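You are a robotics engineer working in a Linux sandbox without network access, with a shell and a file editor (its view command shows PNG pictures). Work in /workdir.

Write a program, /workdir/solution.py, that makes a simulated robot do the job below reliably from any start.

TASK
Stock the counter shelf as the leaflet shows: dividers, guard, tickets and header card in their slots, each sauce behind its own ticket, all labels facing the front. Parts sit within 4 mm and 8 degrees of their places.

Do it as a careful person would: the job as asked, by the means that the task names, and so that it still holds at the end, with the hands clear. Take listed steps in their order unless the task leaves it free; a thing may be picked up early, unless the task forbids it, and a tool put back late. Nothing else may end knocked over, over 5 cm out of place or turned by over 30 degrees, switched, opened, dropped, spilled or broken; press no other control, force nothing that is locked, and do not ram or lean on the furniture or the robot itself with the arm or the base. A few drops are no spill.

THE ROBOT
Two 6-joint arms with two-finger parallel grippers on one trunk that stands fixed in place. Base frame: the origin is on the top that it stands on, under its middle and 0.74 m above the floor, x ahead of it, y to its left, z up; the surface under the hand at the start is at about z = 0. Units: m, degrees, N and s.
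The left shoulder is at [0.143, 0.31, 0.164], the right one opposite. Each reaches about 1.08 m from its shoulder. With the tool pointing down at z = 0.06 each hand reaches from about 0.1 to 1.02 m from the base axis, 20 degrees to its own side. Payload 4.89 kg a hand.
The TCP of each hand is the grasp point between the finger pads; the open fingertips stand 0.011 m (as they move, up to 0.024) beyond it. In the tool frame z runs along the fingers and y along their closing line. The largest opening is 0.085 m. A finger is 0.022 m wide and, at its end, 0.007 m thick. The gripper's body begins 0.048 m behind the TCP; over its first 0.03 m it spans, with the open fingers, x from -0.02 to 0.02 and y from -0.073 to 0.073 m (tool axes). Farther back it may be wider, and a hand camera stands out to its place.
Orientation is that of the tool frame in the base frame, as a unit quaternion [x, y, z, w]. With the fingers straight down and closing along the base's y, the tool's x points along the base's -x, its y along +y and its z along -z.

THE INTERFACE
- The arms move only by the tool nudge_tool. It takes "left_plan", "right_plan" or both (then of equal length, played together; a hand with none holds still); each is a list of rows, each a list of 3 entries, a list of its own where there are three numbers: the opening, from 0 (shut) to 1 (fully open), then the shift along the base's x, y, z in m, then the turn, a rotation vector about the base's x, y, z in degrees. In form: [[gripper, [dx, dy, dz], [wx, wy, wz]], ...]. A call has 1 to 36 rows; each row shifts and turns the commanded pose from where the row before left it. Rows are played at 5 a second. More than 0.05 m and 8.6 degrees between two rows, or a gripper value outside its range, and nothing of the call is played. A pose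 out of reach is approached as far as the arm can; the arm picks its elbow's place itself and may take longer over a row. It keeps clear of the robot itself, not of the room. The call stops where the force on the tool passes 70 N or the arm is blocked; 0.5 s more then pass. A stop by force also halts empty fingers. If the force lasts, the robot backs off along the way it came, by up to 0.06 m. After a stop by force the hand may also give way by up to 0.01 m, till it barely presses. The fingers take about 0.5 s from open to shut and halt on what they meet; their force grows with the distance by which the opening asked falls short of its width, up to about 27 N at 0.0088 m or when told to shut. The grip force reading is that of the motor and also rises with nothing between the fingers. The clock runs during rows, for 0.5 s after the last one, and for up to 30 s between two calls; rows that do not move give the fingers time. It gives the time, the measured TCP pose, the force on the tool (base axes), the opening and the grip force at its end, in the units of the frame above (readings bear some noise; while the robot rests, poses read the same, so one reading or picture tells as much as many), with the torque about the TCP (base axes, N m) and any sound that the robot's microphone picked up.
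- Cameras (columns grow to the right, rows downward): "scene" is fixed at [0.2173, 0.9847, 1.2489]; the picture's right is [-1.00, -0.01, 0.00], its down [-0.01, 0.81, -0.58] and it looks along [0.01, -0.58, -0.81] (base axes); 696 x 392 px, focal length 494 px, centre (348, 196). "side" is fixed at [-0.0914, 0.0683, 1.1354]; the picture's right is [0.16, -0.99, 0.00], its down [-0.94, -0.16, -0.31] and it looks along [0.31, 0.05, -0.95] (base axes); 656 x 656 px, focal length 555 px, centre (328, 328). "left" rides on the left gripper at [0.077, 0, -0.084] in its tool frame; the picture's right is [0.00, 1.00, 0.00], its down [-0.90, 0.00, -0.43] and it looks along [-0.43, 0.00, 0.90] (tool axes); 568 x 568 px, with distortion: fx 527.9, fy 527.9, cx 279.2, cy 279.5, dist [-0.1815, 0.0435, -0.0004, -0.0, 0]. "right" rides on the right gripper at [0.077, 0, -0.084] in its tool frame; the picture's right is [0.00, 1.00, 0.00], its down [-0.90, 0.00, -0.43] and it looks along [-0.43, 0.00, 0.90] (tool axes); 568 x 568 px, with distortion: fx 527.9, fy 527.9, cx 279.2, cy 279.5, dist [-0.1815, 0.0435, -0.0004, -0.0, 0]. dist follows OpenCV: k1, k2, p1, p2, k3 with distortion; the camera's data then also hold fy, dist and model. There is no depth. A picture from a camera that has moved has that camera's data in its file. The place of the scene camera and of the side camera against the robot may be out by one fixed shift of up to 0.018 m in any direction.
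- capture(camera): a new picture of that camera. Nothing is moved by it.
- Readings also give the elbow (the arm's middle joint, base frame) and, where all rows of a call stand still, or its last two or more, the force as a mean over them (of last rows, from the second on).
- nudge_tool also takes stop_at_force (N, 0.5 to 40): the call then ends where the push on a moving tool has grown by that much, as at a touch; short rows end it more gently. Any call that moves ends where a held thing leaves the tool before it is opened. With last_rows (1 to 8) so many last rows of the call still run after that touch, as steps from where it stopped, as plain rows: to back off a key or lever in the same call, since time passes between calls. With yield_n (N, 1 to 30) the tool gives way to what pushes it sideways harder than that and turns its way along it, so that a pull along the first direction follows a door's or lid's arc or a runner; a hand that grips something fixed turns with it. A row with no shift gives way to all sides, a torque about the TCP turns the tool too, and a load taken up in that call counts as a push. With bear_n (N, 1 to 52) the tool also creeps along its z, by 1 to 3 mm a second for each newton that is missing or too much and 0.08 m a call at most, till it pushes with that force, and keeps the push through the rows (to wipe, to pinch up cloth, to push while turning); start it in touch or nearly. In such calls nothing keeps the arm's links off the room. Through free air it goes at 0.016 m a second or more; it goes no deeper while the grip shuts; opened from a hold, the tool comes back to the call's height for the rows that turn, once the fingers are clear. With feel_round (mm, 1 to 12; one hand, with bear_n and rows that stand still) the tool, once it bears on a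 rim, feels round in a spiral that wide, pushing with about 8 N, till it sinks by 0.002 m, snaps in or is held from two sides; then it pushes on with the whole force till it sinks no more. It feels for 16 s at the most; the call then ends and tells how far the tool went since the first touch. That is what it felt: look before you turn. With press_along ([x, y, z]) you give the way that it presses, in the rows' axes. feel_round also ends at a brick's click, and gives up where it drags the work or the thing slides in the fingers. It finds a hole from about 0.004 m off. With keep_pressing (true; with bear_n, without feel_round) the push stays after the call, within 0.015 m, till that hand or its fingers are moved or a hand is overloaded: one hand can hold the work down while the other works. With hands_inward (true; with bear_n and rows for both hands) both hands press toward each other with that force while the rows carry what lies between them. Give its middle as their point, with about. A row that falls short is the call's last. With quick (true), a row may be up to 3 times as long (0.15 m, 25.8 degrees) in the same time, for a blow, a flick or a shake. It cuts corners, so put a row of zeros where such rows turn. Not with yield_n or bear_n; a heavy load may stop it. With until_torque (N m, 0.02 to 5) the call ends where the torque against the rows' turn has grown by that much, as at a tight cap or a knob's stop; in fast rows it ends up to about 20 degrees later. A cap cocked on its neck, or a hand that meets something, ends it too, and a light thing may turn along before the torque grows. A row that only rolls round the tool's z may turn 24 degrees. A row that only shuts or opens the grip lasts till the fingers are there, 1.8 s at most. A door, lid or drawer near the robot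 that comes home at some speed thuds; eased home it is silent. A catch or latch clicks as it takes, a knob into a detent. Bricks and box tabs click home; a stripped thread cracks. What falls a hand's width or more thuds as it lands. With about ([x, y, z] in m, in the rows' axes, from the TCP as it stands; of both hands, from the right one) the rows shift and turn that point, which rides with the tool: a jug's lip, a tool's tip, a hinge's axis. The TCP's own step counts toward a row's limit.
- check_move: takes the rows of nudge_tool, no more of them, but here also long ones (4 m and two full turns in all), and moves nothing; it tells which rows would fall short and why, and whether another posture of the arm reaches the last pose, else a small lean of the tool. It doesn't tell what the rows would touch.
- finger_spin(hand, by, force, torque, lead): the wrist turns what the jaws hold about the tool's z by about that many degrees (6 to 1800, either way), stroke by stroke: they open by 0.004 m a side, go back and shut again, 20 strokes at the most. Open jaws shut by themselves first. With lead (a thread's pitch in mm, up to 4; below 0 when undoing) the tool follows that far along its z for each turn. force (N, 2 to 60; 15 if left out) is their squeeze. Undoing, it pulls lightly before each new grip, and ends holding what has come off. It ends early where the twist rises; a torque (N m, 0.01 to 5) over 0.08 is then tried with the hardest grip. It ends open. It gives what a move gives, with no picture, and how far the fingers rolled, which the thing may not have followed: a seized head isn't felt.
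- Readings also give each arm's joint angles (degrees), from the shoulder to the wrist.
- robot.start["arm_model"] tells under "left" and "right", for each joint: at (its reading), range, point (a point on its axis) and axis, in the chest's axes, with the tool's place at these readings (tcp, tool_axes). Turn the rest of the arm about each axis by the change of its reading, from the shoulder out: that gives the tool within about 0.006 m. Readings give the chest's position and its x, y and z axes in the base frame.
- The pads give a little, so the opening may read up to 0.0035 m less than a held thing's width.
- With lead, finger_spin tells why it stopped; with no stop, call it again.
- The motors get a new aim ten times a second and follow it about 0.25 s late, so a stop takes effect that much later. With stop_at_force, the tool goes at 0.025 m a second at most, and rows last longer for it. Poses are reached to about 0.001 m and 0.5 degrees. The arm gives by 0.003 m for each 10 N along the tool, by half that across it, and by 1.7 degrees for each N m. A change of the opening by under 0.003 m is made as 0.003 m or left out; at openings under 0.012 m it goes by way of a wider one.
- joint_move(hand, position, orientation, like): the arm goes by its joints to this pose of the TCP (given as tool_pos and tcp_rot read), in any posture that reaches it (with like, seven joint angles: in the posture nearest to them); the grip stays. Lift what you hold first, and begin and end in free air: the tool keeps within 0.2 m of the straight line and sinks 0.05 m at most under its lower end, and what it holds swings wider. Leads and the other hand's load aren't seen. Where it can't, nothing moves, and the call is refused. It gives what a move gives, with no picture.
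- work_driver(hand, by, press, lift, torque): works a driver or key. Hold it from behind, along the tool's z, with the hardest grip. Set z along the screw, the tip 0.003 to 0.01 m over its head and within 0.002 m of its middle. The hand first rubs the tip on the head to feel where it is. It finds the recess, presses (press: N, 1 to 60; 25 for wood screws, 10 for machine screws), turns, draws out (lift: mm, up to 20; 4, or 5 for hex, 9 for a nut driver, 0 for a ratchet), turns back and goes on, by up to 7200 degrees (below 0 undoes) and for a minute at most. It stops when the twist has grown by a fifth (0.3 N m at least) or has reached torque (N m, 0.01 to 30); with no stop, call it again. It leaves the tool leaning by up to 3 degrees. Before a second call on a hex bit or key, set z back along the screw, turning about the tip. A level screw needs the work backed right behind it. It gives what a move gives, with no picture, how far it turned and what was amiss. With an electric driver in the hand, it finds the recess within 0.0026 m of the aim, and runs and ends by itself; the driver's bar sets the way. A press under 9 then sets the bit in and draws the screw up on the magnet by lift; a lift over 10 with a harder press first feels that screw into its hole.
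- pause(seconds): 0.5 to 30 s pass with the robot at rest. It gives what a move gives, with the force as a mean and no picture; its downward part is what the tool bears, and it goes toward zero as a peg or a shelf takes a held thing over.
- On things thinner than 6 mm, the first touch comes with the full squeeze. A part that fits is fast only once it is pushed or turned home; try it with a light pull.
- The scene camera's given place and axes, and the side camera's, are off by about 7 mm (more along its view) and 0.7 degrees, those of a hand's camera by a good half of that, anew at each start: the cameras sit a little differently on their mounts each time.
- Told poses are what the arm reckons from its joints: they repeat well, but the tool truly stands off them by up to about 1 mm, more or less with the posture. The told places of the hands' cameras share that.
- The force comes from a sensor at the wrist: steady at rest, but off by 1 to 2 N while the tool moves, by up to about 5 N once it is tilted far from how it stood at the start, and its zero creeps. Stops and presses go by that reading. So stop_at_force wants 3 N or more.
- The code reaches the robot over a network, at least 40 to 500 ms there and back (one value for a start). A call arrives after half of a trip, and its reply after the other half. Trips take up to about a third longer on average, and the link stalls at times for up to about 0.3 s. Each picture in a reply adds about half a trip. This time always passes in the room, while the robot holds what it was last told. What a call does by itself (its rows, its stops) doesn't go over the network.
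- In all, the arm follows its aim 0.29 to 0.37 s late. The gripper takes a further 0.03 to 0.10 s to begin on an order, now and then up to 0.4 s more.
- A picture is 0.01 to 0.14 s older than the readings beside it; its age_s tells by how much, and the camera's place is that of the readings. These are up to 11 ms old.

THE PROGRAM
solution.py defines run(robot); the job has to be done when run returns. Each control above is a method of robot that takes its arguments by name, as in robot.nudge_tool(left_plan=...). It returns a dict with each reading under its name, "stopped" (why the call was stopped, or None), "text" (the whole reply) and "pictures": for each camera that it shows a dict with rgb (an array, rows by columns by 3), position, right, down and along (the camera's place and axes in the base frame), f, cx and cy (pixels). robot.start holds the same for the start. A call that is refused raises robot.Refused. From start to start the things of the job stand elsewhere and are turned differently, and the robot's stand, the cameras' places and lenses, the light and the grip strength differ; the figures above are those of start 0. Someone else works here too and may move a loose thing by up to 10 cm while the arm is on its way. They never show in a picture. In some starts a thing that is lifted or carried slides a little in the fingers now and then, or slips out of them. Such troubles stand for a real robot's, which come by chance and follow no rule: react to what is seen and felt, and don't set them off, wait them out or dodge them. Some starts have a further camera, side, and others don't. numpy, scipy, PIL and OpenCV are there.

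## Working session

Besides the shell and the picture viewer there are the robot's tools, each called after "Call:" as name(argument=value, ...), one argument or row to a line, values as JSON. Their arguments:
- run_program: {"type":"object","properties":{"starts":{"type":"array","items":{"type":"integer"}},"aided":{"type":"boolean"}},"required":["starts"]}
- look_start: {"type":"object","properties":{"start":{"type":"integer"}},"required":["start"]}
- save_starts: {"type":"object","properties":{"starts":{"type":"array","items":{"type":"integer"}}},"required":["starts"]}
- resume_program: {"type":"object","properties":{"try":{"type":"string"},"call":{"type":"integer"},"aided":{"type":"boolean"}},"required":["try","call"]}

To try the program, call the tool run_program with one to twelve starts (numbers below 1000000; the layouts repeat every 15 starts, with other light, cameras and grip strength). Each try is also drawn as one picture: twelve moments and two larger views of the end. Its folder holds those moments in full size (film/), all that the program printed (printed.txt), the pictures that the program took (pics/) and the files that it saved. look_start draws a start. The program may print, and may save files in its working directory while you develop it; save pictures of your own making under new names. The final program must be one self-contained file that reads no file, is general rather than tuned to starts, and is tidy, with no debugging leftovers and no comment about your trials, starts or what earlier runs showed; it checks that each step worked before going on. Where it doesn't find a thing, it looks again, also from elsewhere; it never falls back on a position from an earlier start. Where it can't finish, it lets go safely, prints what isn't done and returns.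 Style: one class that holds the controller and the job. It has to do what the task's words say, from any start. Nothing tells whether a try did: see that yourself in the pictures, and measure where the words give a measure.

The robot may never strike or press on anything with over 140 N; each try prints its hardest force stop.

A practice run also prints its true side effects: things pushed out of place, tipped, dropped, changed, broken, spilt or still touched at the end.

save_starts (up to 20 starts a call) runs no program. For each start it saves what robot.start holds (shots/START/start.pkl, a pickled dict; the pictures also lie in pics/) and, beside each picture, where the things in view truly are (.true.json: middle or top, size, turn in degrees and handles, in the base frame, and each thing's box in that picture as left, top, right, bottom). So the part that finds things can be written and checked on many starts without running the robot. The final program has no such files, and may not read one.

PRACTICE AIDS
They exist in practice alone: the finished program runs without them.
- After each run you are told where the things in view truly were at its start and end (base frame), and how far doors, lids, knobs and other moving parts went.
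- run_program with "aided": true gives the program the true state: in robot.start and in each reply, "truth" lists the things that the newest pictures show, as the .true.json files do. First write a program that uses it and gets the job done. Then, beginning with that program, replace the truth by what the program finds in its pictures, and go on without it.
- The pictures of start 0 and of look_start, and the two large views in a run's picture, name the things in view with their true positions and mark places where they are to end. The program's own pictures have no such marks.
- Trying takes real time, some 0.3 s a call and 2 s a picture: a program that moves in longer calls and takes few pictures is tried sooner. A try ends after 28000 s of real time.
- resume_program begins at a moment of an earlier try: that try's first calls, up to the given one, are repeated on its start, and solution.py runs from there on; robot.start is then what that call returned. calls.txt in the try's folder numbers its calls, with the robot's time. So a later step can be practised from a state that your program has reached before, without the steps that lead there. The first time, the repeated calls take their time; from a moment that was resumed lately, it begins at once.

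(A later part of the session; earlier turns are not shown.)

```bash
cd /workdir; ls; wc -l src/*; ls dev; ls runs 2>/dev/null | tail -20
```

```text
dev
pics
runs
shots
solution.py
src
start0
    8 src/00_head.py
   89 src/10_geometry.py
  141 src/20_robot.py
  322 src/30_things.py
  263 src/40_vision.py
   85 src/45_labels.py
   46 src/60_class.py
  158 src/62_plan.py
  101 src/63_move.py
  103 src/64_look.py
  183 src/65_survey.py
  191 src/70_carry.py
  147 src/80_job.py
    2 src/90_run.py
 1839 total
base.py
build.py
common.py
devview.py
ed.py
fitcol.py
fitcol2.py
fitmodel.py
geo.py
grips.py
hooks.py
hooks_fail.py
hooks_moved.py
hooks_scatter.py
ins.py
jar.py
kin.py
l1.png
l3.png
l4.png
lab2.py
lab3.py
labels.pkl
labset.pkl
labset.py
lg.py
m0.png
m1.png
m2.png
m3.png
m_scene.png
m_side.png
mock.py
model0.pkl
mont.py
moved.py
o0.png
o1.png
o10.png
o11.png
o12.png
o13.png
o14.png
o15.png
o16.png
o17.png
o18.png
o19.png
o2.png
o20.png
o21.png
o22.png
o23.png
o3.png
o4.png
o5.png
o6.png
o7.png
o8.png
o9.png
offline.py
ortho.py
pairs.py
parks.py
plane.py
probe.py
probe2.py
seg.py
show.py
sights.py
tk.pkl
tk.py
tk2.py
w0.pkl
w1.pkl
w10.pkl
w11.pkl
w12.pkl
w13.pkl
w14.pkl
w2.pkl
w3.pkl
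w4.pkl
w5.pkl
w6.pkl
w7.pkl
w8.pkl
w9.pkl
x1.py
x2.py
x3.py
x4.py
025_start46
025_start49
026_start50
026_start51
026_start52
026_start53
026_start54
026_start55
026_start56
026_start57
026_start58
026_start59
026_start60
026_start61
027_start12
027_start14
027_start2
027_start3
027_start4
027_start7
```

```bash
cd /workdir; cat src/00_head.py src/10_geometry.py src/20_robot.py src/30_things.py
```

```text
"""Stock the counter shelf: dividers, guard, header card, price tickets and eight sauces."""
from functools import lru_cache
from itertools import chain, islice, permutations, product
from types import SimpleNamespace

import cv2
import numpy as np
from scipy.spatial.transform import Rotation
# ---------------------------------------------------------------- geometry (mm, degrees)

UP = np.array([0.0, 0.0, 1.0])


def unit(v):
    return v / np.maximum(np.sqrt(dot(v, v)), 1e-9)[..., None]


def dot(a, b):
    return np.einsum('...i,...i->...', a, b)


def wrap(angle):
    return (angle + 180.0) % 360.0 - 180.0


def shift(x=0.0, y=0.0, z=0.0):
    pose = np.eye(4)
    pose[:3, 3] = x, y, z
    return pose


def turn(x=0.0, y=0.0, z=0.0):
    pose = np.eye(4)
    pose[:3, :3] = Rotation.from_rotvec([x, y, z], degrees=True).as_matrix()
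    return pose


def stand(x, y, yaw, z=0.0):
    return shift(x, y, z) @ turn(z=yaw)


def twist(v):
    return shift(*v[:3]) @ turn(*v[3:])


def untwist(pose):
    return np.r_[pose[:3, 3], Rotation.from_matrix(pose[:3, :3]).as_rotvec(degrees=True)]


def invert(pose):
    return np.linalg.inv(pose)


def apply(pose, points):
    return np.asarray(points, float) @ pose[:3, :3].T + pose[:3, 3]


def yaw_of(pose):
    return np.degrees(np.arctan2(pose[1, 0] - pose[0, 1], pose[0, 0] + pose[1, 1]))


def step_between(a, b):
    """Shift and rotation vector, both in base axes, that lead from pose a to pose b."""
    return b[:3, 3] - a[:3, 3], Rotation.from_matrix(b[:3, :3] @ a[:3, :3].T).as_rotvec(degrees=True)


def line(a, b, step=5.0, angle=3.0):
    """Poses along the straight way from a (left out) to b."""
    move, spin = step_between(a, b)
    count = int(max(np.linalg.norm(move) / step, np.linalg.norm(spin) / angle)) + 1
    share = np.arange(1, count + 1)[:, None] / count
    poses = np.tile(np.eye(4), (count, 1, 1))
    poses[:, :3, :3] = Rotation.from_rotvec(share * spin, degrees=True).as_matrix() @ a[:3, :3]
    poses[:, :3, 3] = a[:3, 3] + share * move
    return poses


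def box(x0, x1, y0, y1, z0, z1):
    return np.sort(np.array([[x0, y0, z0], [x1, y1, z1]], float), axis=0)


def box_distance(points, boxes):
    """Signed distance of points (..., 3) from the nearest of some boxes (n, 2, 3)."""
    flat = np.ascontiguousarray(np.reshape(points, (-1, 3)).T)[:, None]
    low, high = np.ascontiguousarray(boxes.transpose(1, 2, 0))[..., None]
    over = np.maximum(low - flat, flat - high)
    return (np.sqrt((np.maximum(over, 0) ** 2).sum(0)) + np.minimum(over.max(0), 0)).min(0).reshape(points.shape[:-1])


def segment_distance(points, a, b):
    way = b - a
    off = points - a
    off = off - np.clip(dot(off, way) / np.maximum(dot(way, way), 1e-9), 0, 1)[..., None] * way
    return np.sqrt(dot(off, off))


DOWN = turn(y=180)
# ---------------------------------------------------------------- the robot's build

HANDS = ('left', 'right')
OTHER = {'left': 'right', 'right': 'left'}
SIDE = {'left': -1.0, 'right': 1.0}
SHOULDER = {'left': np.array([60.0, 420.0, 164.0]), 'right': np.array([60.0, -420.0, 164.0])}
FOOT, UPPER_ARM, FOREARM, OFFSET, WRIST, TOOL = 101.0, 425.0, 392.0, 134.0, 100.0, 242.0
JOINT_LOW = np.array([-166.0, -90.0, 14.0, -55.0, 20.0, -171.0])
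JOINT_HIGH = np.array([166.0, 105.0, 157.5, 250.0, 160.0, 171.0])
HIGH = np.array([-12.0, 72.0])
PARKED = np.array([100.0, -15.0, 40.0, 25.0, 90.0, 0.0])
FULL_OPENING = 85.2
CAMERA_SLANT = 25.4
CAMERA = shift(77, 0, -84) @ turn(y=-CAMERA_SLANT)
MAST = [((0, 0, 40), (0, 0, 41), 52), ((-13, 0, 102), (-250, 0, 1020), 32), ((-112, -10, 850), (-100, 20, 1140), 55)]


def joints_for(hand, poses):
    """Joint angles (..., 6) for tool poses; not a number where the arm does not reach."""
    side, along = SIDE[hand], poses[..., :3, 2]
    wrist = poses[..., :3, 3] - TOOL * along - SHOULDER[hand]
    with np.errstate(invalid='ignore', divide='ignore'):
        skew = np.arcsin(OFFSET / np.hypot(wrist[..., 0], wrist[..., 1]))
        heading = np.arctan2(wrist[..., 1], wrist[..., 0]) - side * skew
        out = np.stack([np.cos(heading), np.sin(heading), 0 * heading], -1)
        across = side * np.cross(UP, out)
        link = unit(side * np.cross(along, across))
        end = wrist - WRIST * link
        reach, rise = dot(end, out), end[..., 2]
        elbow = np.arccos((reach ** 2 + rise ** 2 - UPPER_ARM ** 2 - FOREARM ** 2) / (2 * UPPER_ARM * FOREARM))
        lean = np.arctan2(reach, rise) - np.arctan2(FOREARM * np.sin(elbow), UPPER_ARM + FOREARM * np.cos(elbow))
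        pitch = lean + elbow + np.arctan2(link[..., 2], dot(link, out))
        sway = np.arccos(np.clip(dot(along, across), -1, 1))
        roll = side * np.arctan2(dot(poses[..., :3, 1], link), -dot(poses[..., :3, 0], link))
    angles = np.degrees(np.stack([side * heading, lean, elbow, pitch, sway, roll], -1))
    angles[..., 0] = wrap(angles[..., 0])
    return angles


def skeleton(hand, joints):
    """Elbow, wrist, the arm's sideways direction and the tool pose for joint angles (..., 6)."""
    side = SIDE[hand]
    heading, lean, elbow, pitch, sway, roll = np.moveaxis(np.radians(joints), -1, 0)[..., None]
    out = np.concatenate([np.cos(heading), side * np.sin(heading), 0 * heading], -1)
    across = side * np.cross(UP, out)
    upper, fore, link = (np.sin(a) * out + np.cos(a) * UP
                         for a in (lean, lean + elbow, lean + elbow - pitch + np.pi / 2))
    along = np.cos(sway) * across + np.sin(sway) * side * np.cross(across, link)
    ahead = -np.cos(roll) * link - side * np.sin(roll) * np.cross(along, link)
    middle = SHOULDER[hand] + UPPER_ARM * upper
    wrist = middle + FOREARM * fore
    poses = np.zeros(out.shape[:-1] + (4, 4))
    poses[..., :3, :] = np.stack([ahead, np.cross(along, ahead), along,
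                                  wrist + OFFSET * across + WRIST * link + TOOL * along], -1)
    poses[..., 3, 3] = 1
    return middle, wrist, across, poses


def arm_capsules(hand, joints):
    """Ends and radius of foot, shoulder, upper arm, forearm, wrist links and gripper body."""
    middle, wrist, across, poses = skeleton(hand, joints)
    shoulder = SHOULDER[hand] + 0 * middle
    tip, along = poses[..., :3, 3], poses[..., :3, 2]
    return [(shoulder - 130 * UP, shoulder - 129 * UP, FOOT),
            (shoulder, shoulder + 31 * across, 81),
            (shoulder + 136 * across, shoulder + 137 * across, 87),
            (shoulder + 138 * across, middle + 130 * across, 62),
            (middle, wrist, 68),
            (wrist, wrist + OFFSET * across, 56),
            (wrist + OFFSET * across, tip - TOOL * along, 49),
            (tip - TOOL * along, tip - 136 * along, 39)]


def tip_depth(opening):
    """How far the fingertips stand beyond the tool's point."""
    return np.sqrt(57.5 ** 2 - (opening / 2 - 5.7) ** 2) - 33.0


@lru_cache(maxsize=None)
def hand_spheres(opening):
    """Spheres (x, y, z, radius) in the tool frame that stand for fingers, palm and camera."""
    half, tip, share = opening / 2, tip_depth(opening), opening / FULL_OPENING
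    knuckle = np.array([half + 25, tip - 51])
    crank = np.array([57 + 5 * share, -65 - 23 * share])
    finger = [(half + 3.5, tip - 3.5, 3.5, 8)] + [(half + 6.5, tip - back, 6.5, 5.5) for back in (12, 22, 33)]
    finger += [(half + 8, tip - 45, 7, 12), (half + 17, tip - 47, 6, 7)]
    finger += [(*(knuckle + t * (crank - knuckle)), 6.5, 8) for t in (0, 0.33, 0.67, 1)]
    spheres = [(sx * x, sy * y, z, r) for y, z, r, x in finger for sx in (-1, 1) for sy in (-1, 1)]
    spheres += [(0, y, -72, 22) for y in (-12, 12)] + [(0, y, -88, 22) for y in (-24, 24)]
    spheres += [(x, y, -112, 14) for x, y in ((24, 0), (17, 19), (17, -19), (-17, 19), (-17, -19))]
    spheres += [(-44, y, z, 13) for y in (-7, 7) for z in (-94, -113)]
    spheres += [(80, 0, -100, 19), (54, 0, -114, 9)]
    return np.array(spheres, float)


def arm_spheres(hand, joints):
    """Spheres (..., 33, 4) along an arm: 4 for its base, 17 for the long links, then the wrist."""
    spheres = [np.concatenate([a + share * (b - a), np.full(a.shape[:-1] + (1,), radius)], -1)
               for (a, b, radius), count in zip(arm_capsules(hand, joints), (1, 2, 1, 9, 8, 4, 3, 5))
               for share in np.linspace(0, 1, count)]
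    return np.stack(spheres, -2)


def carry(poses, spheres):
    """Spheres of the tool frame, for each of some tool poses, in the base frame."""
    centres = spheres[:, :3] @ np.swapaxes(poses[..., :3, :3], -1, -2) + poses[..., None, :3, 3]
    return np.concatenate([centres, np.broadcast_to(spheres[:, 3:], centres.shape[:-1] + (1,))], -1)


def raised(joints, share):
    """The posture that lies this share of the way up to the high one, with the tool turned the same."""
    lean, elbow = share * (HIGH - joints[1:3])
    return joints + [0, lean, elbow, lean + elbow, 0, 0]


def joint_line(a, b, step=2.5):
    return np.linspace(a, b, int(np.abs(b - a).max() / step) + 2)[1:]


def gaze(target, yaw, slant, distance):
    """The tool pose whose camera looks at a point along a yaw, so far off the vertical."""
    eye = shift(*target) @ turn(z=yaw) @ turn(y=-slant) @ DOWN @ shift(z=-distance)
    return eye @ invert(CAMERA)


def paced(hand, joints):
    """Tool poses, one a row, along a way of postures; the pace eases at each of its bends."""
    joints = joints[np.r_[True, np.abs(np.diff(joints, axis=0)).max(1) > 1e-6]]
    steps, poses = np.diff(joints, axis=0), skeleton(hand, joints)[3]
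    spins = np.einsum('nij,nij->n', poses[1:, :3, :3], poses[:-1, :3, :3])
    effort = np.max([np.linalg.norm(np.diff(poses[:, :3, 3], axis=0), axis=1) / 38, np.abs(steps).max(1, initial=0) / 6,
                     np.degrees(np.arccos(np.clip((spins - 1) / 2, -1, 1))) / 7], 0)
    spent = np.r_[0, np.cumsum(effort)]
    bends = np.flatnonzero(dot(unit(steps[1:]), unit(steps[:-1])) < 0.9) + 1
    marks = spent[np.r_[0, bends, -1]]
    times = []
    for begin, end in zip(marks, marks[1:]):
        count = int(end - begin) + 4
        pace = np.minimum(np.minimum(np.arange(count), np.arange(count)[::-1]) * 0.4 + 0.2, 1)
        times.extend(begin + (end - begin) * np.cumsum(pace) / pace.sum())
    return skeleton(hand, np.transpose([np.interp(times, spent, column) for column in joints.T]))[3]
# ---------------------------------------------------------------- the things of the job
# Every thing has its origin in the middle of its foot. Plates, jars and the leaflet show their
# front toward their own -y; the shelf's x runs from its front to its back.

LANES = (114.0, 38.0, -38.0, -114.0)
SHELF_INSIDE = 152.0
SHELF = np.array(
    [box(-71.2, 66.3, -152, 152, 0, 50), box(-77.6, -71.2, -152, 152, 0, 60), box(66.3, 78.2, -156, 156, 0, 150.3),
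     box(-107.2, -77.6, -156, 156, 0, 8), box(-101.3, -97.3, -156, 156, 8, 28),
     box(66.3, 70.4, -105.6, 105.6, 150.3, 166), box(74.3, 78.2, -105.6, 105.6, 150.3, 166)]
    + [box(x, x + 7.5, max(y - 36, -152) if y > -100 else -152, y + 36 if y < 100 else 152, 50, 60)
       for x in (-66.6, 58.7) for y in LANES]
    + [box(-107.2, -101.3, max(y - 8.6, -156), min(y + 8.6, 156), 8, 28) for y in (-152, -76, 0, 76, 152)]
    + [part for s in (-1, 1) for part in (box(-77.6, 66.3, s * 152, s * 156, 0, 100.3),
                                          box(70.4, 74.3, s * 101.4, s * 105.6, 150.3, 166),
                                          box(-11, 11, s * 156, s * 178, 0, 3))])
HOLDERS = ([('divider', 45, y, 0, 40) for y in (99, 147, 195)] + [('guard', 0, 0, 0, 100), ('header', 0, 45, 0, 68)]
           + [('ticket', x, y, -90, 21) for y in (105, 183) for x in (-135, -73.5)])
RACK = np.array(
    [box(-153, 153, -22, 217, 0, 8)]
    + [box(x + s * 1.5, x + s * 5.5, y - half, y + half, 8, 18) if yaw else
       box(x - half, x + half, y + s * 2, y + s * 6, 8, 18) for _, x, y, yaw, half in HOLDERS for s in (-1, 1)])
TRAY = np.array([box(-125, 125, -125, 125, 0, 4)]
                + [part for s in (-1, 1) for part in (box(-125, 125, s * 122, s * 125, 4, 30),
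                                                      box(s * 122, s * 125, -122, 122, 4, 30))])
LEAFLET = np.array([box(-210, 210, 0, 3, 3, 300)])
LEAFLET_LEAN = turn(x=-30)
LEAFLET_DRAWINGS = [[(81, 99), (187, 99), (187, 35), (81, 35), (81, 99)],
                    [(-61, 34), (41, 19), (60, 38), (61, 92)], [(-41, 107), (-24, 127), (42, 116)],
                    [(-194, 176), (-92, 160), (-73, 184), (-74, 233), (-175, 247)]]
LEAFLET_LANES = [[(x, 0, z) for z in (62, 82)] for x in (95, 121.3, 147.7, 174)]
# Round the shelf, the arms keep out of the room behind the counter and off the tops beside it.
BEYOND = np.array([box(405, 2000, -2000, 2000, 0, 2000), box(-2000, 2000, 600, 2000, 0, 290),
                   box(-2000, 2000, -600, -2000, 0, 290)])
FIXTURES = {'shelf': SHELF, 'rack': RACK, 'tray': TRAY, 'leaflet': LEAFLET}
# What each is sought by: its parts, the turns to try, and the share of its edges that must match.
SOUGHT = {'shelf': ([('shelf', np.eye(4))], np.arange(-20, 21, 2), 0.6),
          'rack': ([('rack', np.eye(4))] + [(kind, stand(x, y, yaw, 8)) for kind, x, y, yaw, _ in HOLDERS],
                   np.arange(-44, 45, 2), 0.38),
          'tray': ([('tray', np.eye(4))], np.arange(-44, 45, 2), 0.33),
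          'leaflet': ([('leaflet', LEAFLET_LEAN)], np.arange(-120, -59, 2), 0.52)}

# Length, thickness, height and radius of the upper corners.
PLATES = {'divider': (131, 3, 48, 7), 'guard': (302, 3, 27, 7), 'header': (200, 3, 75, 0.1), 'ticket': (56, 1.6, 40, 0.1)}
# Outline as (height, radius) from the foot up, and the heights of the rings that show as edges.
SQUAT = ([(0, 22), (4, 25.9), (54, 25.9), (61, 22.7), (63.8, 22.7), (63.9, 25.1), (79, 25.1), (80, 24.3)], (7.7, 49.5, 64, 79.5))
JARS = {'peanut': SQUAT, 'sesame': SQUAT,
        'hot pot': ([(0, 22), (4, 25.6), (69, 25.6), (76, 22), (79.6, 22), (79.7, 24.6), (95, 24.6), (96, 23.8)],
                    (7.9, 65.4, 79.8, 95.3)),
        'oyster': ([(0, 21.6), (23, 21.6), (25, 20.3), (50, 27), (100, 27), (107, 24.7), (117.3, 20.5), (118, 19.5)],
                   (11.5, 19.6, 50, 100.3, 117.3))}
SAUCES = tuple(JARS)
# Labels as patches, one over the other: from and to which angle off the front, foot, top, colour.
LABELS = {'peanut': [(0, 360, 7, 48, (110, 58, 25)), (119, 241, 10, 45, (225, 210, 170)), (123, 176, 12, 43, (195, 182, 148)),
                     (189, 230, 27, 40, (135, 128, 105)), (-25, 25, 41, 46, (150, 100, 70)), (-38, 38, 28, 40, (170, 130, 98)),
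                     (-44, 44, 22, 25, (140, 88, 58)), (-60, 60, 7, 17, (150, 110, 58))],
          'sesame': [(0, 360, 7, 48, (65, 125, 95)), (119, 241, 10, 45, (215, 195, 155)), (123, 176, 21, 43, (185, 168, 135)),
                     (189, 230, 27, 40, (135, 125, 105)), (-24, 24, 42, 46, (130, 165, 130)), (-40, 40, 28, 40, (160, 180, 145)),
                     (-46, 46, 21, 25, (110, 150, 120)), (-14, 14, 9, 16, (185, 185, 140)),
                     (52, 67, 7, 48, (100, 125, 90)), (-67, -52, 7, 48, (100, 125, 90))],
          'hot pot': [(0, 360, 7, 65, (220, 200, 160)), (123, 177, 15, 57, (185, 168, 135)), (191, 233, 35, 54, (135, 120, 100)),
                      (-24, 24, 56, 61, (185, 168, 135)), (-40, 40, 40, 49, (160, 147, 118)), (-45, 45, 28, 32, (190, 173, 138)),
                      (-60, 60, 7, 16, (55, 68, 75)), (0, 60, 7, 20, (55, 68, 75)),
                      (-21, 21, 15, 21, (180, 110, 55)), (-14, 14, 10, 15, (180, 110, 55))],
          'oyster': [(0, 360, 49, 99, (210, 190, 145)), (-118, 118, 49, 61, (45, 70, 100)), (123, 176, 55, 93, (180, 165, 128)),
                     (189, 227, 73, 90, (125, 115, 90)), (-24, 24, 91, 96, (180, 165, 125)), (-29, 29, 76, 88, (130, 122, 108)),
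                     (-45, 45, 67, 71, (175, 158, 122)), (-18, 18, 53, 62, (170, 155, 125))]}
# Patches of a ticket (x, z): its yellow ground, its band, and the top and the body of its little picture.
TICKET_PATCHES = [((-26, -12, -11, 26), range(3, 23, 2)), ((-26, -24.5, -23, -21.5, 21.5, 23, 24.5, 26), (29, 31, 33, 35, 37)),
                  ((-21, -19, -17), (18, 19, 20)), ((-21, -19, -17), (8, 9, 10))]
# The colours of the last three on each sauce's ticket, as logarithms against the ground.
TICKET_COLOURS = {'peanut': [(-0.45, -0.77, -0.08), (-0.05, -0.04, 0.73), (-0.42, -0.72, -0.04)],
                  'sesame': [(-0.94, -0.47, 0.39), (-0.83, -0.45, 0.36), (-0.84, -0.3, 0.52)],
                  'hot pot': [(-0.35, -0.92, -0.15), (-0.27, -0.77, -0.06), (0.04, 0.06, 0.9)],
                  'oyster': [(-1.1, -0.82, 0.48), (-0.06, -0.05, 0.76), (-0.94, -0.93, 0.02)]}

# How far below its top the fingertips reach on a plate, or the pads bear on a jar.
GRIP_DEPTH = {'divider': 26, 'guard': 13.5, 'header': 40, 'ticket': 12, 'peanut': 8, 'sesame': 8, 'hot pot': 8, 'oyster': 20}
GRIP_OFFSETS = {'divider': (0, -15, 15, -30, 30), 'guard': (0, -20, 20, -38, 38), 'header': (0, -25, 25, -50, 50),
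                'ticket': (0, -8, 8, -16, 16)}
# How far above its place a thing is clear of every rim round it.
RIM = {'divider': 10, 'guard': 50, 'header': 16, 'ticket': 20, **dict.fromkeys(SAUCES, 48)}
# How far a thing is first lifted, how far above its rim it is looked at, and how far it may slide down in the fingers.
LIFT, HOVER, SLIDE = 20, 25, 11
# The heights on which a plate may come to stand: counter, rack, its ribs, the shelf's floor, its combs.
LEVELS = (0, 8, 18, 50, 60)
# How deep a plate sits in its slot.
SLOT = {'divider': 10, 'guard': 10, 'header': 16, 'ticket': 16}
# The steps of the leaflet. The guard waits for the header, which stands close by it in the rack.
STEPS = [('divider', 'header'), ('guard',), tuple(sauce + ' ticket' for sauce in SAUCES), SAUCES[::-1]]


def places_for(lanes):
    """The places in the shelf's frame, by the name of what belongs there, for sauces in these lanes."""
    places = {'divider': [stand(0, y, 0, 50) for y in (76, 0, -76)],
              'header': [stand(72.35, 0, -90, 150.3)], 'guard': [stand(-68.7, 0, -90, 50)]}
    for sauce, y in zip(lanes, LANES):
        places[sauce + ' ticket'] = [stand(-102.7, y, -90, 8)]
        places[sauce] = [stand(x, y, -90, 50) for x in (29, -29)]
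    return places


def crease_samples(boxes):
    """Points and directions along those edges of a set of boxes that are real creases."""
    points, ways = [], []
    for (low, high), axis, a, b in product(boxes, range(3), (0, 1), (0, 1)):
        count = int(np.clip((high - low)[axis] / 6, 2, 30))
        share = np.roll(np.c_[(np.arange(count) + 0.5) / count, np.full(count, a), np.full(count, b)], axis, 1)
        points.append(low + share * (high - low))
        ways.append(np.tile(np.eye(3)[axis], (count, 1)))
    points, ways = np.concatenate(points), np.concatenate(ways)
    filled = 0
    for a, b in product((-0.3, 0.3), repeat=2):
        probe = points + a * np.roll(ways, 1, 1) + b * np.roll(ways, 2, 1)
        filled = filled + ((box_distance(probe, boxes) < 0) | (probe[:, 2] < 0))
    crease = filled % 2 == 1
    points, first = np.unique(points[crease].round(2), axis=0, return_index=True)
    return points, ways[crease][first]


def stroke_samples(strokes):
    """Points and directions along lines drawn on the plane y = 0."""
    points, ways = [], []
    for stroke in strokes:
        corners = np.insert(np.array(stroke, float), 1, 0, 1)
        for a, b in zip(corners, corners[1:]):
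            inner = np.linspace(a, b, int(np.linalg.norm(b - a) / 4) + 3)[1:-1]
            points.append(inner)
            ways.append(np.tile(unit(b - a), (len(inner), 1)))
    return np.concatenate(points), np.concatenate(ways)


@lru_cache(maxsize=None)
def fixture_samples(kind):
    if kind == 'leaflet':
        return stroke_samples(LEAFLET_DRAWINGS + [[(-210, 3), (210, 3), (210, 300), (-210, 300), (-210, 3)]])
    return crease_samples(FIXTURES[kind])


@lru_cache(maxsize=None)
def plate_rim(kind):
    """Points round a plate's middle plane, and the outward directions there."""
    length, _, height, radius = PLATES[kind]
    corners = [(length / 2 - radius, height - radius, radius), (radius - length / 2, height - radius, radius),
               (0.1 - length / 2, 0.1, 0.1), (length / 2 - 0.1, 0.1, 0.1)]
    rim = []
    for quarter, (x, z, r) in enumerate(corners):
        for angle in np.radians(90 * quarter + np.linspace(0, 90, 7)):
            out = np.array([np.cos(angle), 0, np.sin(angle)])
            rim.append(np.r_[np.array([x, 0, z]) + r * out, out, r > 1])
        x, z, r = corners[(quarter + 1) % 4]
        start, end = rim[-1][:3], np.array([x, 0, z]) + r * out
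        count = int(np.clip(np.linalg.norm(end - start) / 2.5, 10, 24))
        rim += [np.r_[point, out, 1] for point in np.linspace(start, end, count + 2)[1:-1]]
    rim = np.array(rim)
    return rim[:, :3], rim[:, 3:6], rim[:, 6] > 0


def plate_samples(kind, eye):
    half = PLATES[kind][1] / 2
    rim, out, smooth = plate_rim(kind)
    along = np.cross([0, 1, 0], out)
    facing = dot(eye - rim, out) > 0
    points, ways = [], []
    for side in (-half, half):
        shown = smooth & (facing | (eye[1] * np.sign(side) > half))
        points.append(rim[shown] + [0, side, 0])
        ways.append(along[shown])
    for end in rim[facing != np.roll(facing, 1)]:
        points.append(end + np.outer([-0.4, -0.2, 0, 0.2, 0.4], [0, half, 0]))
        ways.append(np.tile([0.0, 1.0, 0.0], (5, 1)))
    return np.concatenate(points), np.concatenate(ways)


def jar_samples(kind, eye):
    outline, rings = JARS[kind]
    heights, radii = np.transpose(outline)
    angle = np.radians(np.arange(0, 360, 7.5))
    out = np.c_[np.cos(angle), np.sin(angle), 0 * angle]
    points, ways = [], []
    for height in rings:
        ring = np.interp(height, heights, radii) * out + height * UP
        facing = dot(unit(eye - ring), out) > 0.1
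        top = height == rings[-1] and eye[2] > height
        points.append(ring[facing | top])
        ways.append(np.cross(UP, out)[facing | top])
    for (z0, r0), (z1, r1) in zip(outline, outline[1:]):
        slope = (r1 - r0) / (z1 - z0)
        for z in np.arange(z0 + 2, z1 - 1, 3.0):
            radius = r0 + slope * (z - z0)
            cosine = (radius + slope * (eye[2] - z)) / max(np.hypot(*eye[:2]), 1e-6)
            if abs(cosine) < 0.9:
                angle = np.arctan2(eye[1], eye[0]) + np.array([-1, 1]) * np.arccos(cosine)
                side = np.c_[np.cos(angle), np.sin(angle), 0 * angle]
                points.append(radius * side + z * UP)
                ways.append(unit(slope * side + UP))
    return np.concatenate(points), np.concatenate(ways)


def edge_samples(kind, eye):
    """Points and directions of a thing's edges, as far as they face an eye given in its own frame."""
    if kind in PLATES:
        return plate_samples(kind, eye)
    if kind in JARS:
        return jar_samples(kind, eye)
    points, ways = fixture_samples(kind)
    shown = ~hides(kind, points, eye)
    return points[shown], ways[shown]


def size_of(kind):
    """Length, thickness and height of a plate or jar."""
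    if kind in PLATES:
        return np.array(PLATES[kind][:3], float)
    height, radius = np.max(JARS[kind][0], axis=0)
    return np.array([2 * radius, 2 * radius, height])


def boxes_of(kind):
    if kind in FIXTURES:
        return FIXTURES[kind]
    length, thickness, height = size_of(kind)
    return box(-length / 2, length / 2, -thickness / 2, thickness / 2, 0, height)[None]


@lru_cache(maxsize=None)
def bounds_of(kind):
    """Middle and radius of a ball round a thing."""
    low, high = boxes_of(kind).min((0, 1)), boxes_of(kind).max((0, 1))
    return (low + high) / 2, np.linalg.norm(high - low) / 2


def hides(kind, points, eye, grow=-0.2):
    """Which of the points the thing hides from the eye; all in the thing's frame."""
    way = eye - points
    way = np.where(np.abs(way) < 1e-9, 1e-9, way)
    boxes = boxes_of(kind)
    enter, leave = 0.0, 1.0
    for k in range(3):
        a, b = ((boxes[:, end, k, None] + more - points[:, k]) / way[:, k] for end, more in ((0, -grow), (1, grow)))
        enter, leave = np.maximum(enter, np.minimum(a, b)), np.minimum(leave, np.maximum(a, b))
    if kind in JARS:
        flat, level = points[:, :2], way[:, :2]
        nearest = flat + np.clip(-dot(flat, level) / dot(level, level), enter[0], leave[0])[:, None] * level
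        return (leave > enter)[0] & (dot(nearest, nearest) < (boxes[0, 1, 0] + grow) ** 2)
    return (leave > enter).any(0)


def distance_to(thing, points):
    """Signed distance of points in the base frame from a thing."""
    local = apply(invert(thing.pose), points)
    if thing.kind in JARS:
        local = np.stack([np.hypot(local[..., 0], local[..., 1]), 0 * local[..., 0], local[..., 2]], -1)
    return box_distance(local, boxes_of(thing.kind))


@lru_cache(maxsize=None)
def thing_spheres(kind):
    """Spheres that fill a jar, or that line a plate's rim."""
    length, thickness, height = size_of(kind)
    if kind in JARS:
        foot = [(21 * np.cos(a), 21 * np.sin(a), 4, 4) for a in np.arange(10) * np.pi / 5]
        return np.array(foot + [(0, 0, z, length / 2) for z in np.linspace(length / 2, height - length / 2, 4)])
    rim = [(x, 0, z) for x in np.linspace(-length / 2, length / 2, int(length / 14) + 1) for z in (0, height)]
    rim += [(x, 0, z) for x in (-length / 2, length / 2) for z in np.linspace(0, height, 5)[1:-1]]
    return np.c_[rim, np.full(len(rim), thickness / 2)]


def grasps_of(kind):
    """Tool poses in a thing's frame that hold it well, and how much each is to be avoided."""
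    if kind == 'rack':
        grasps = [stand(x, y, yaw, 10.5) @ shift(x=share * (half - 14)) @ turn(z=flip) @ DOWN @ shift(z=-tip_depth(12))
                  for _, x, y, yaw, half in HOLDERS[:5] for share in (-1, -0.5, 0, 0.5, 1) for flip in (0, 180)]
        return np.array(grasps), np.linalg.norm(np.array(grasps)[:, :3, 3] - bounds_of(kind)[0], axis=1) / 30
    length, width, height = size_of(kind)
    grasps, costs = [], []
    if kind in PLATES:
        for offset, tilt, flip in product(GRIP_OFFSETS[kind], range(-45, 46, 9), (0, 180)):
            tip = height - GRIP_DEPTH[kind] + 11 * abs(np.sin(np.radians(tilt)))
            grasps.append(shift(offset, 0, tip) @ turn(y=tilt) @ turn(z=flip) @ DOWN @ shift(z=-tip_depth(width)))
            costs.append(abs(tilt) / 5 + 25 * abs(offset) / length)
    else:
        for yaw, tilt in product(range(0, 360, 10), (-30, -20, -10, 0, 10, 20, 30, 45)):
            middle = shift(z=height - GRIP_DEPTH[kind])
            grasps.append(middle @ turn(z=yaw) @ turn(y=tilt) @ DOWN @ shift(z=11 - tip_depth(width)))
            costs.append(abs(tilt) / 5)
    hands = carry(np.array(grasps), hand_spheres(opening_for(kind)))
    clear = (distance_to(new_thing(kind, np.eye(4)), hands[..., :3]) > hands[..., 3] + 2).all(1)
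    return np.array(grasps)[clear], np.array(costs)[clear]


def squared(grasp):
    """A grasp as it is once the pads have closed: the thing upright between them and in their middle."""
    across = unit(grasp[:3, 1] * [abs(grasp[0, 1]) > 0.05, 1, 0])
    along = unit(grasp[:3, 2] - dot(grasp[:3, 2], across) * across)
    square = np.eye(4)
    square[:3] = np.c_[np.cross(across, along), across, along, grasp[:3, 3] - dot(grasp[:3, 3], across) * across]
    return square


def opening_for(kind):
    """The opening with which the fingers go round a thing."""
    return 14 if kind in PLATES else 25 if kind == 'rack' else round(size_of(kind)[1]) + 12


def new_thing(kind, pose):
    return SimpleNamespace(kind=kind, pose=pose, name=kind, source=None, done=False)


def hover_over(kind, goal):
    """Where a thing is held, above its place, while it is looked at."""
    return shift(z=RIM[kind] + HOVER) @ goal @ shift(x=-7 * (kind == 'divider'))


def stands_at(thing, pose):
    return np.linalg.norm((thing.pose - pose)[:3, 3]) < 22


def stands_on(fixture, thing):
    """Whether a plate or jar is within the outline of a fixture."""
    foot, corners = apply(invert(fixture.pose), thing.pose[:3, 3])[:2], boxes_of(fixture.kind)[..., :2]
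    return thing.kind not in FIXTURES and (foot > corners.min((0, 1))).all() and (foot < corners.max((0, 1))).all()
```

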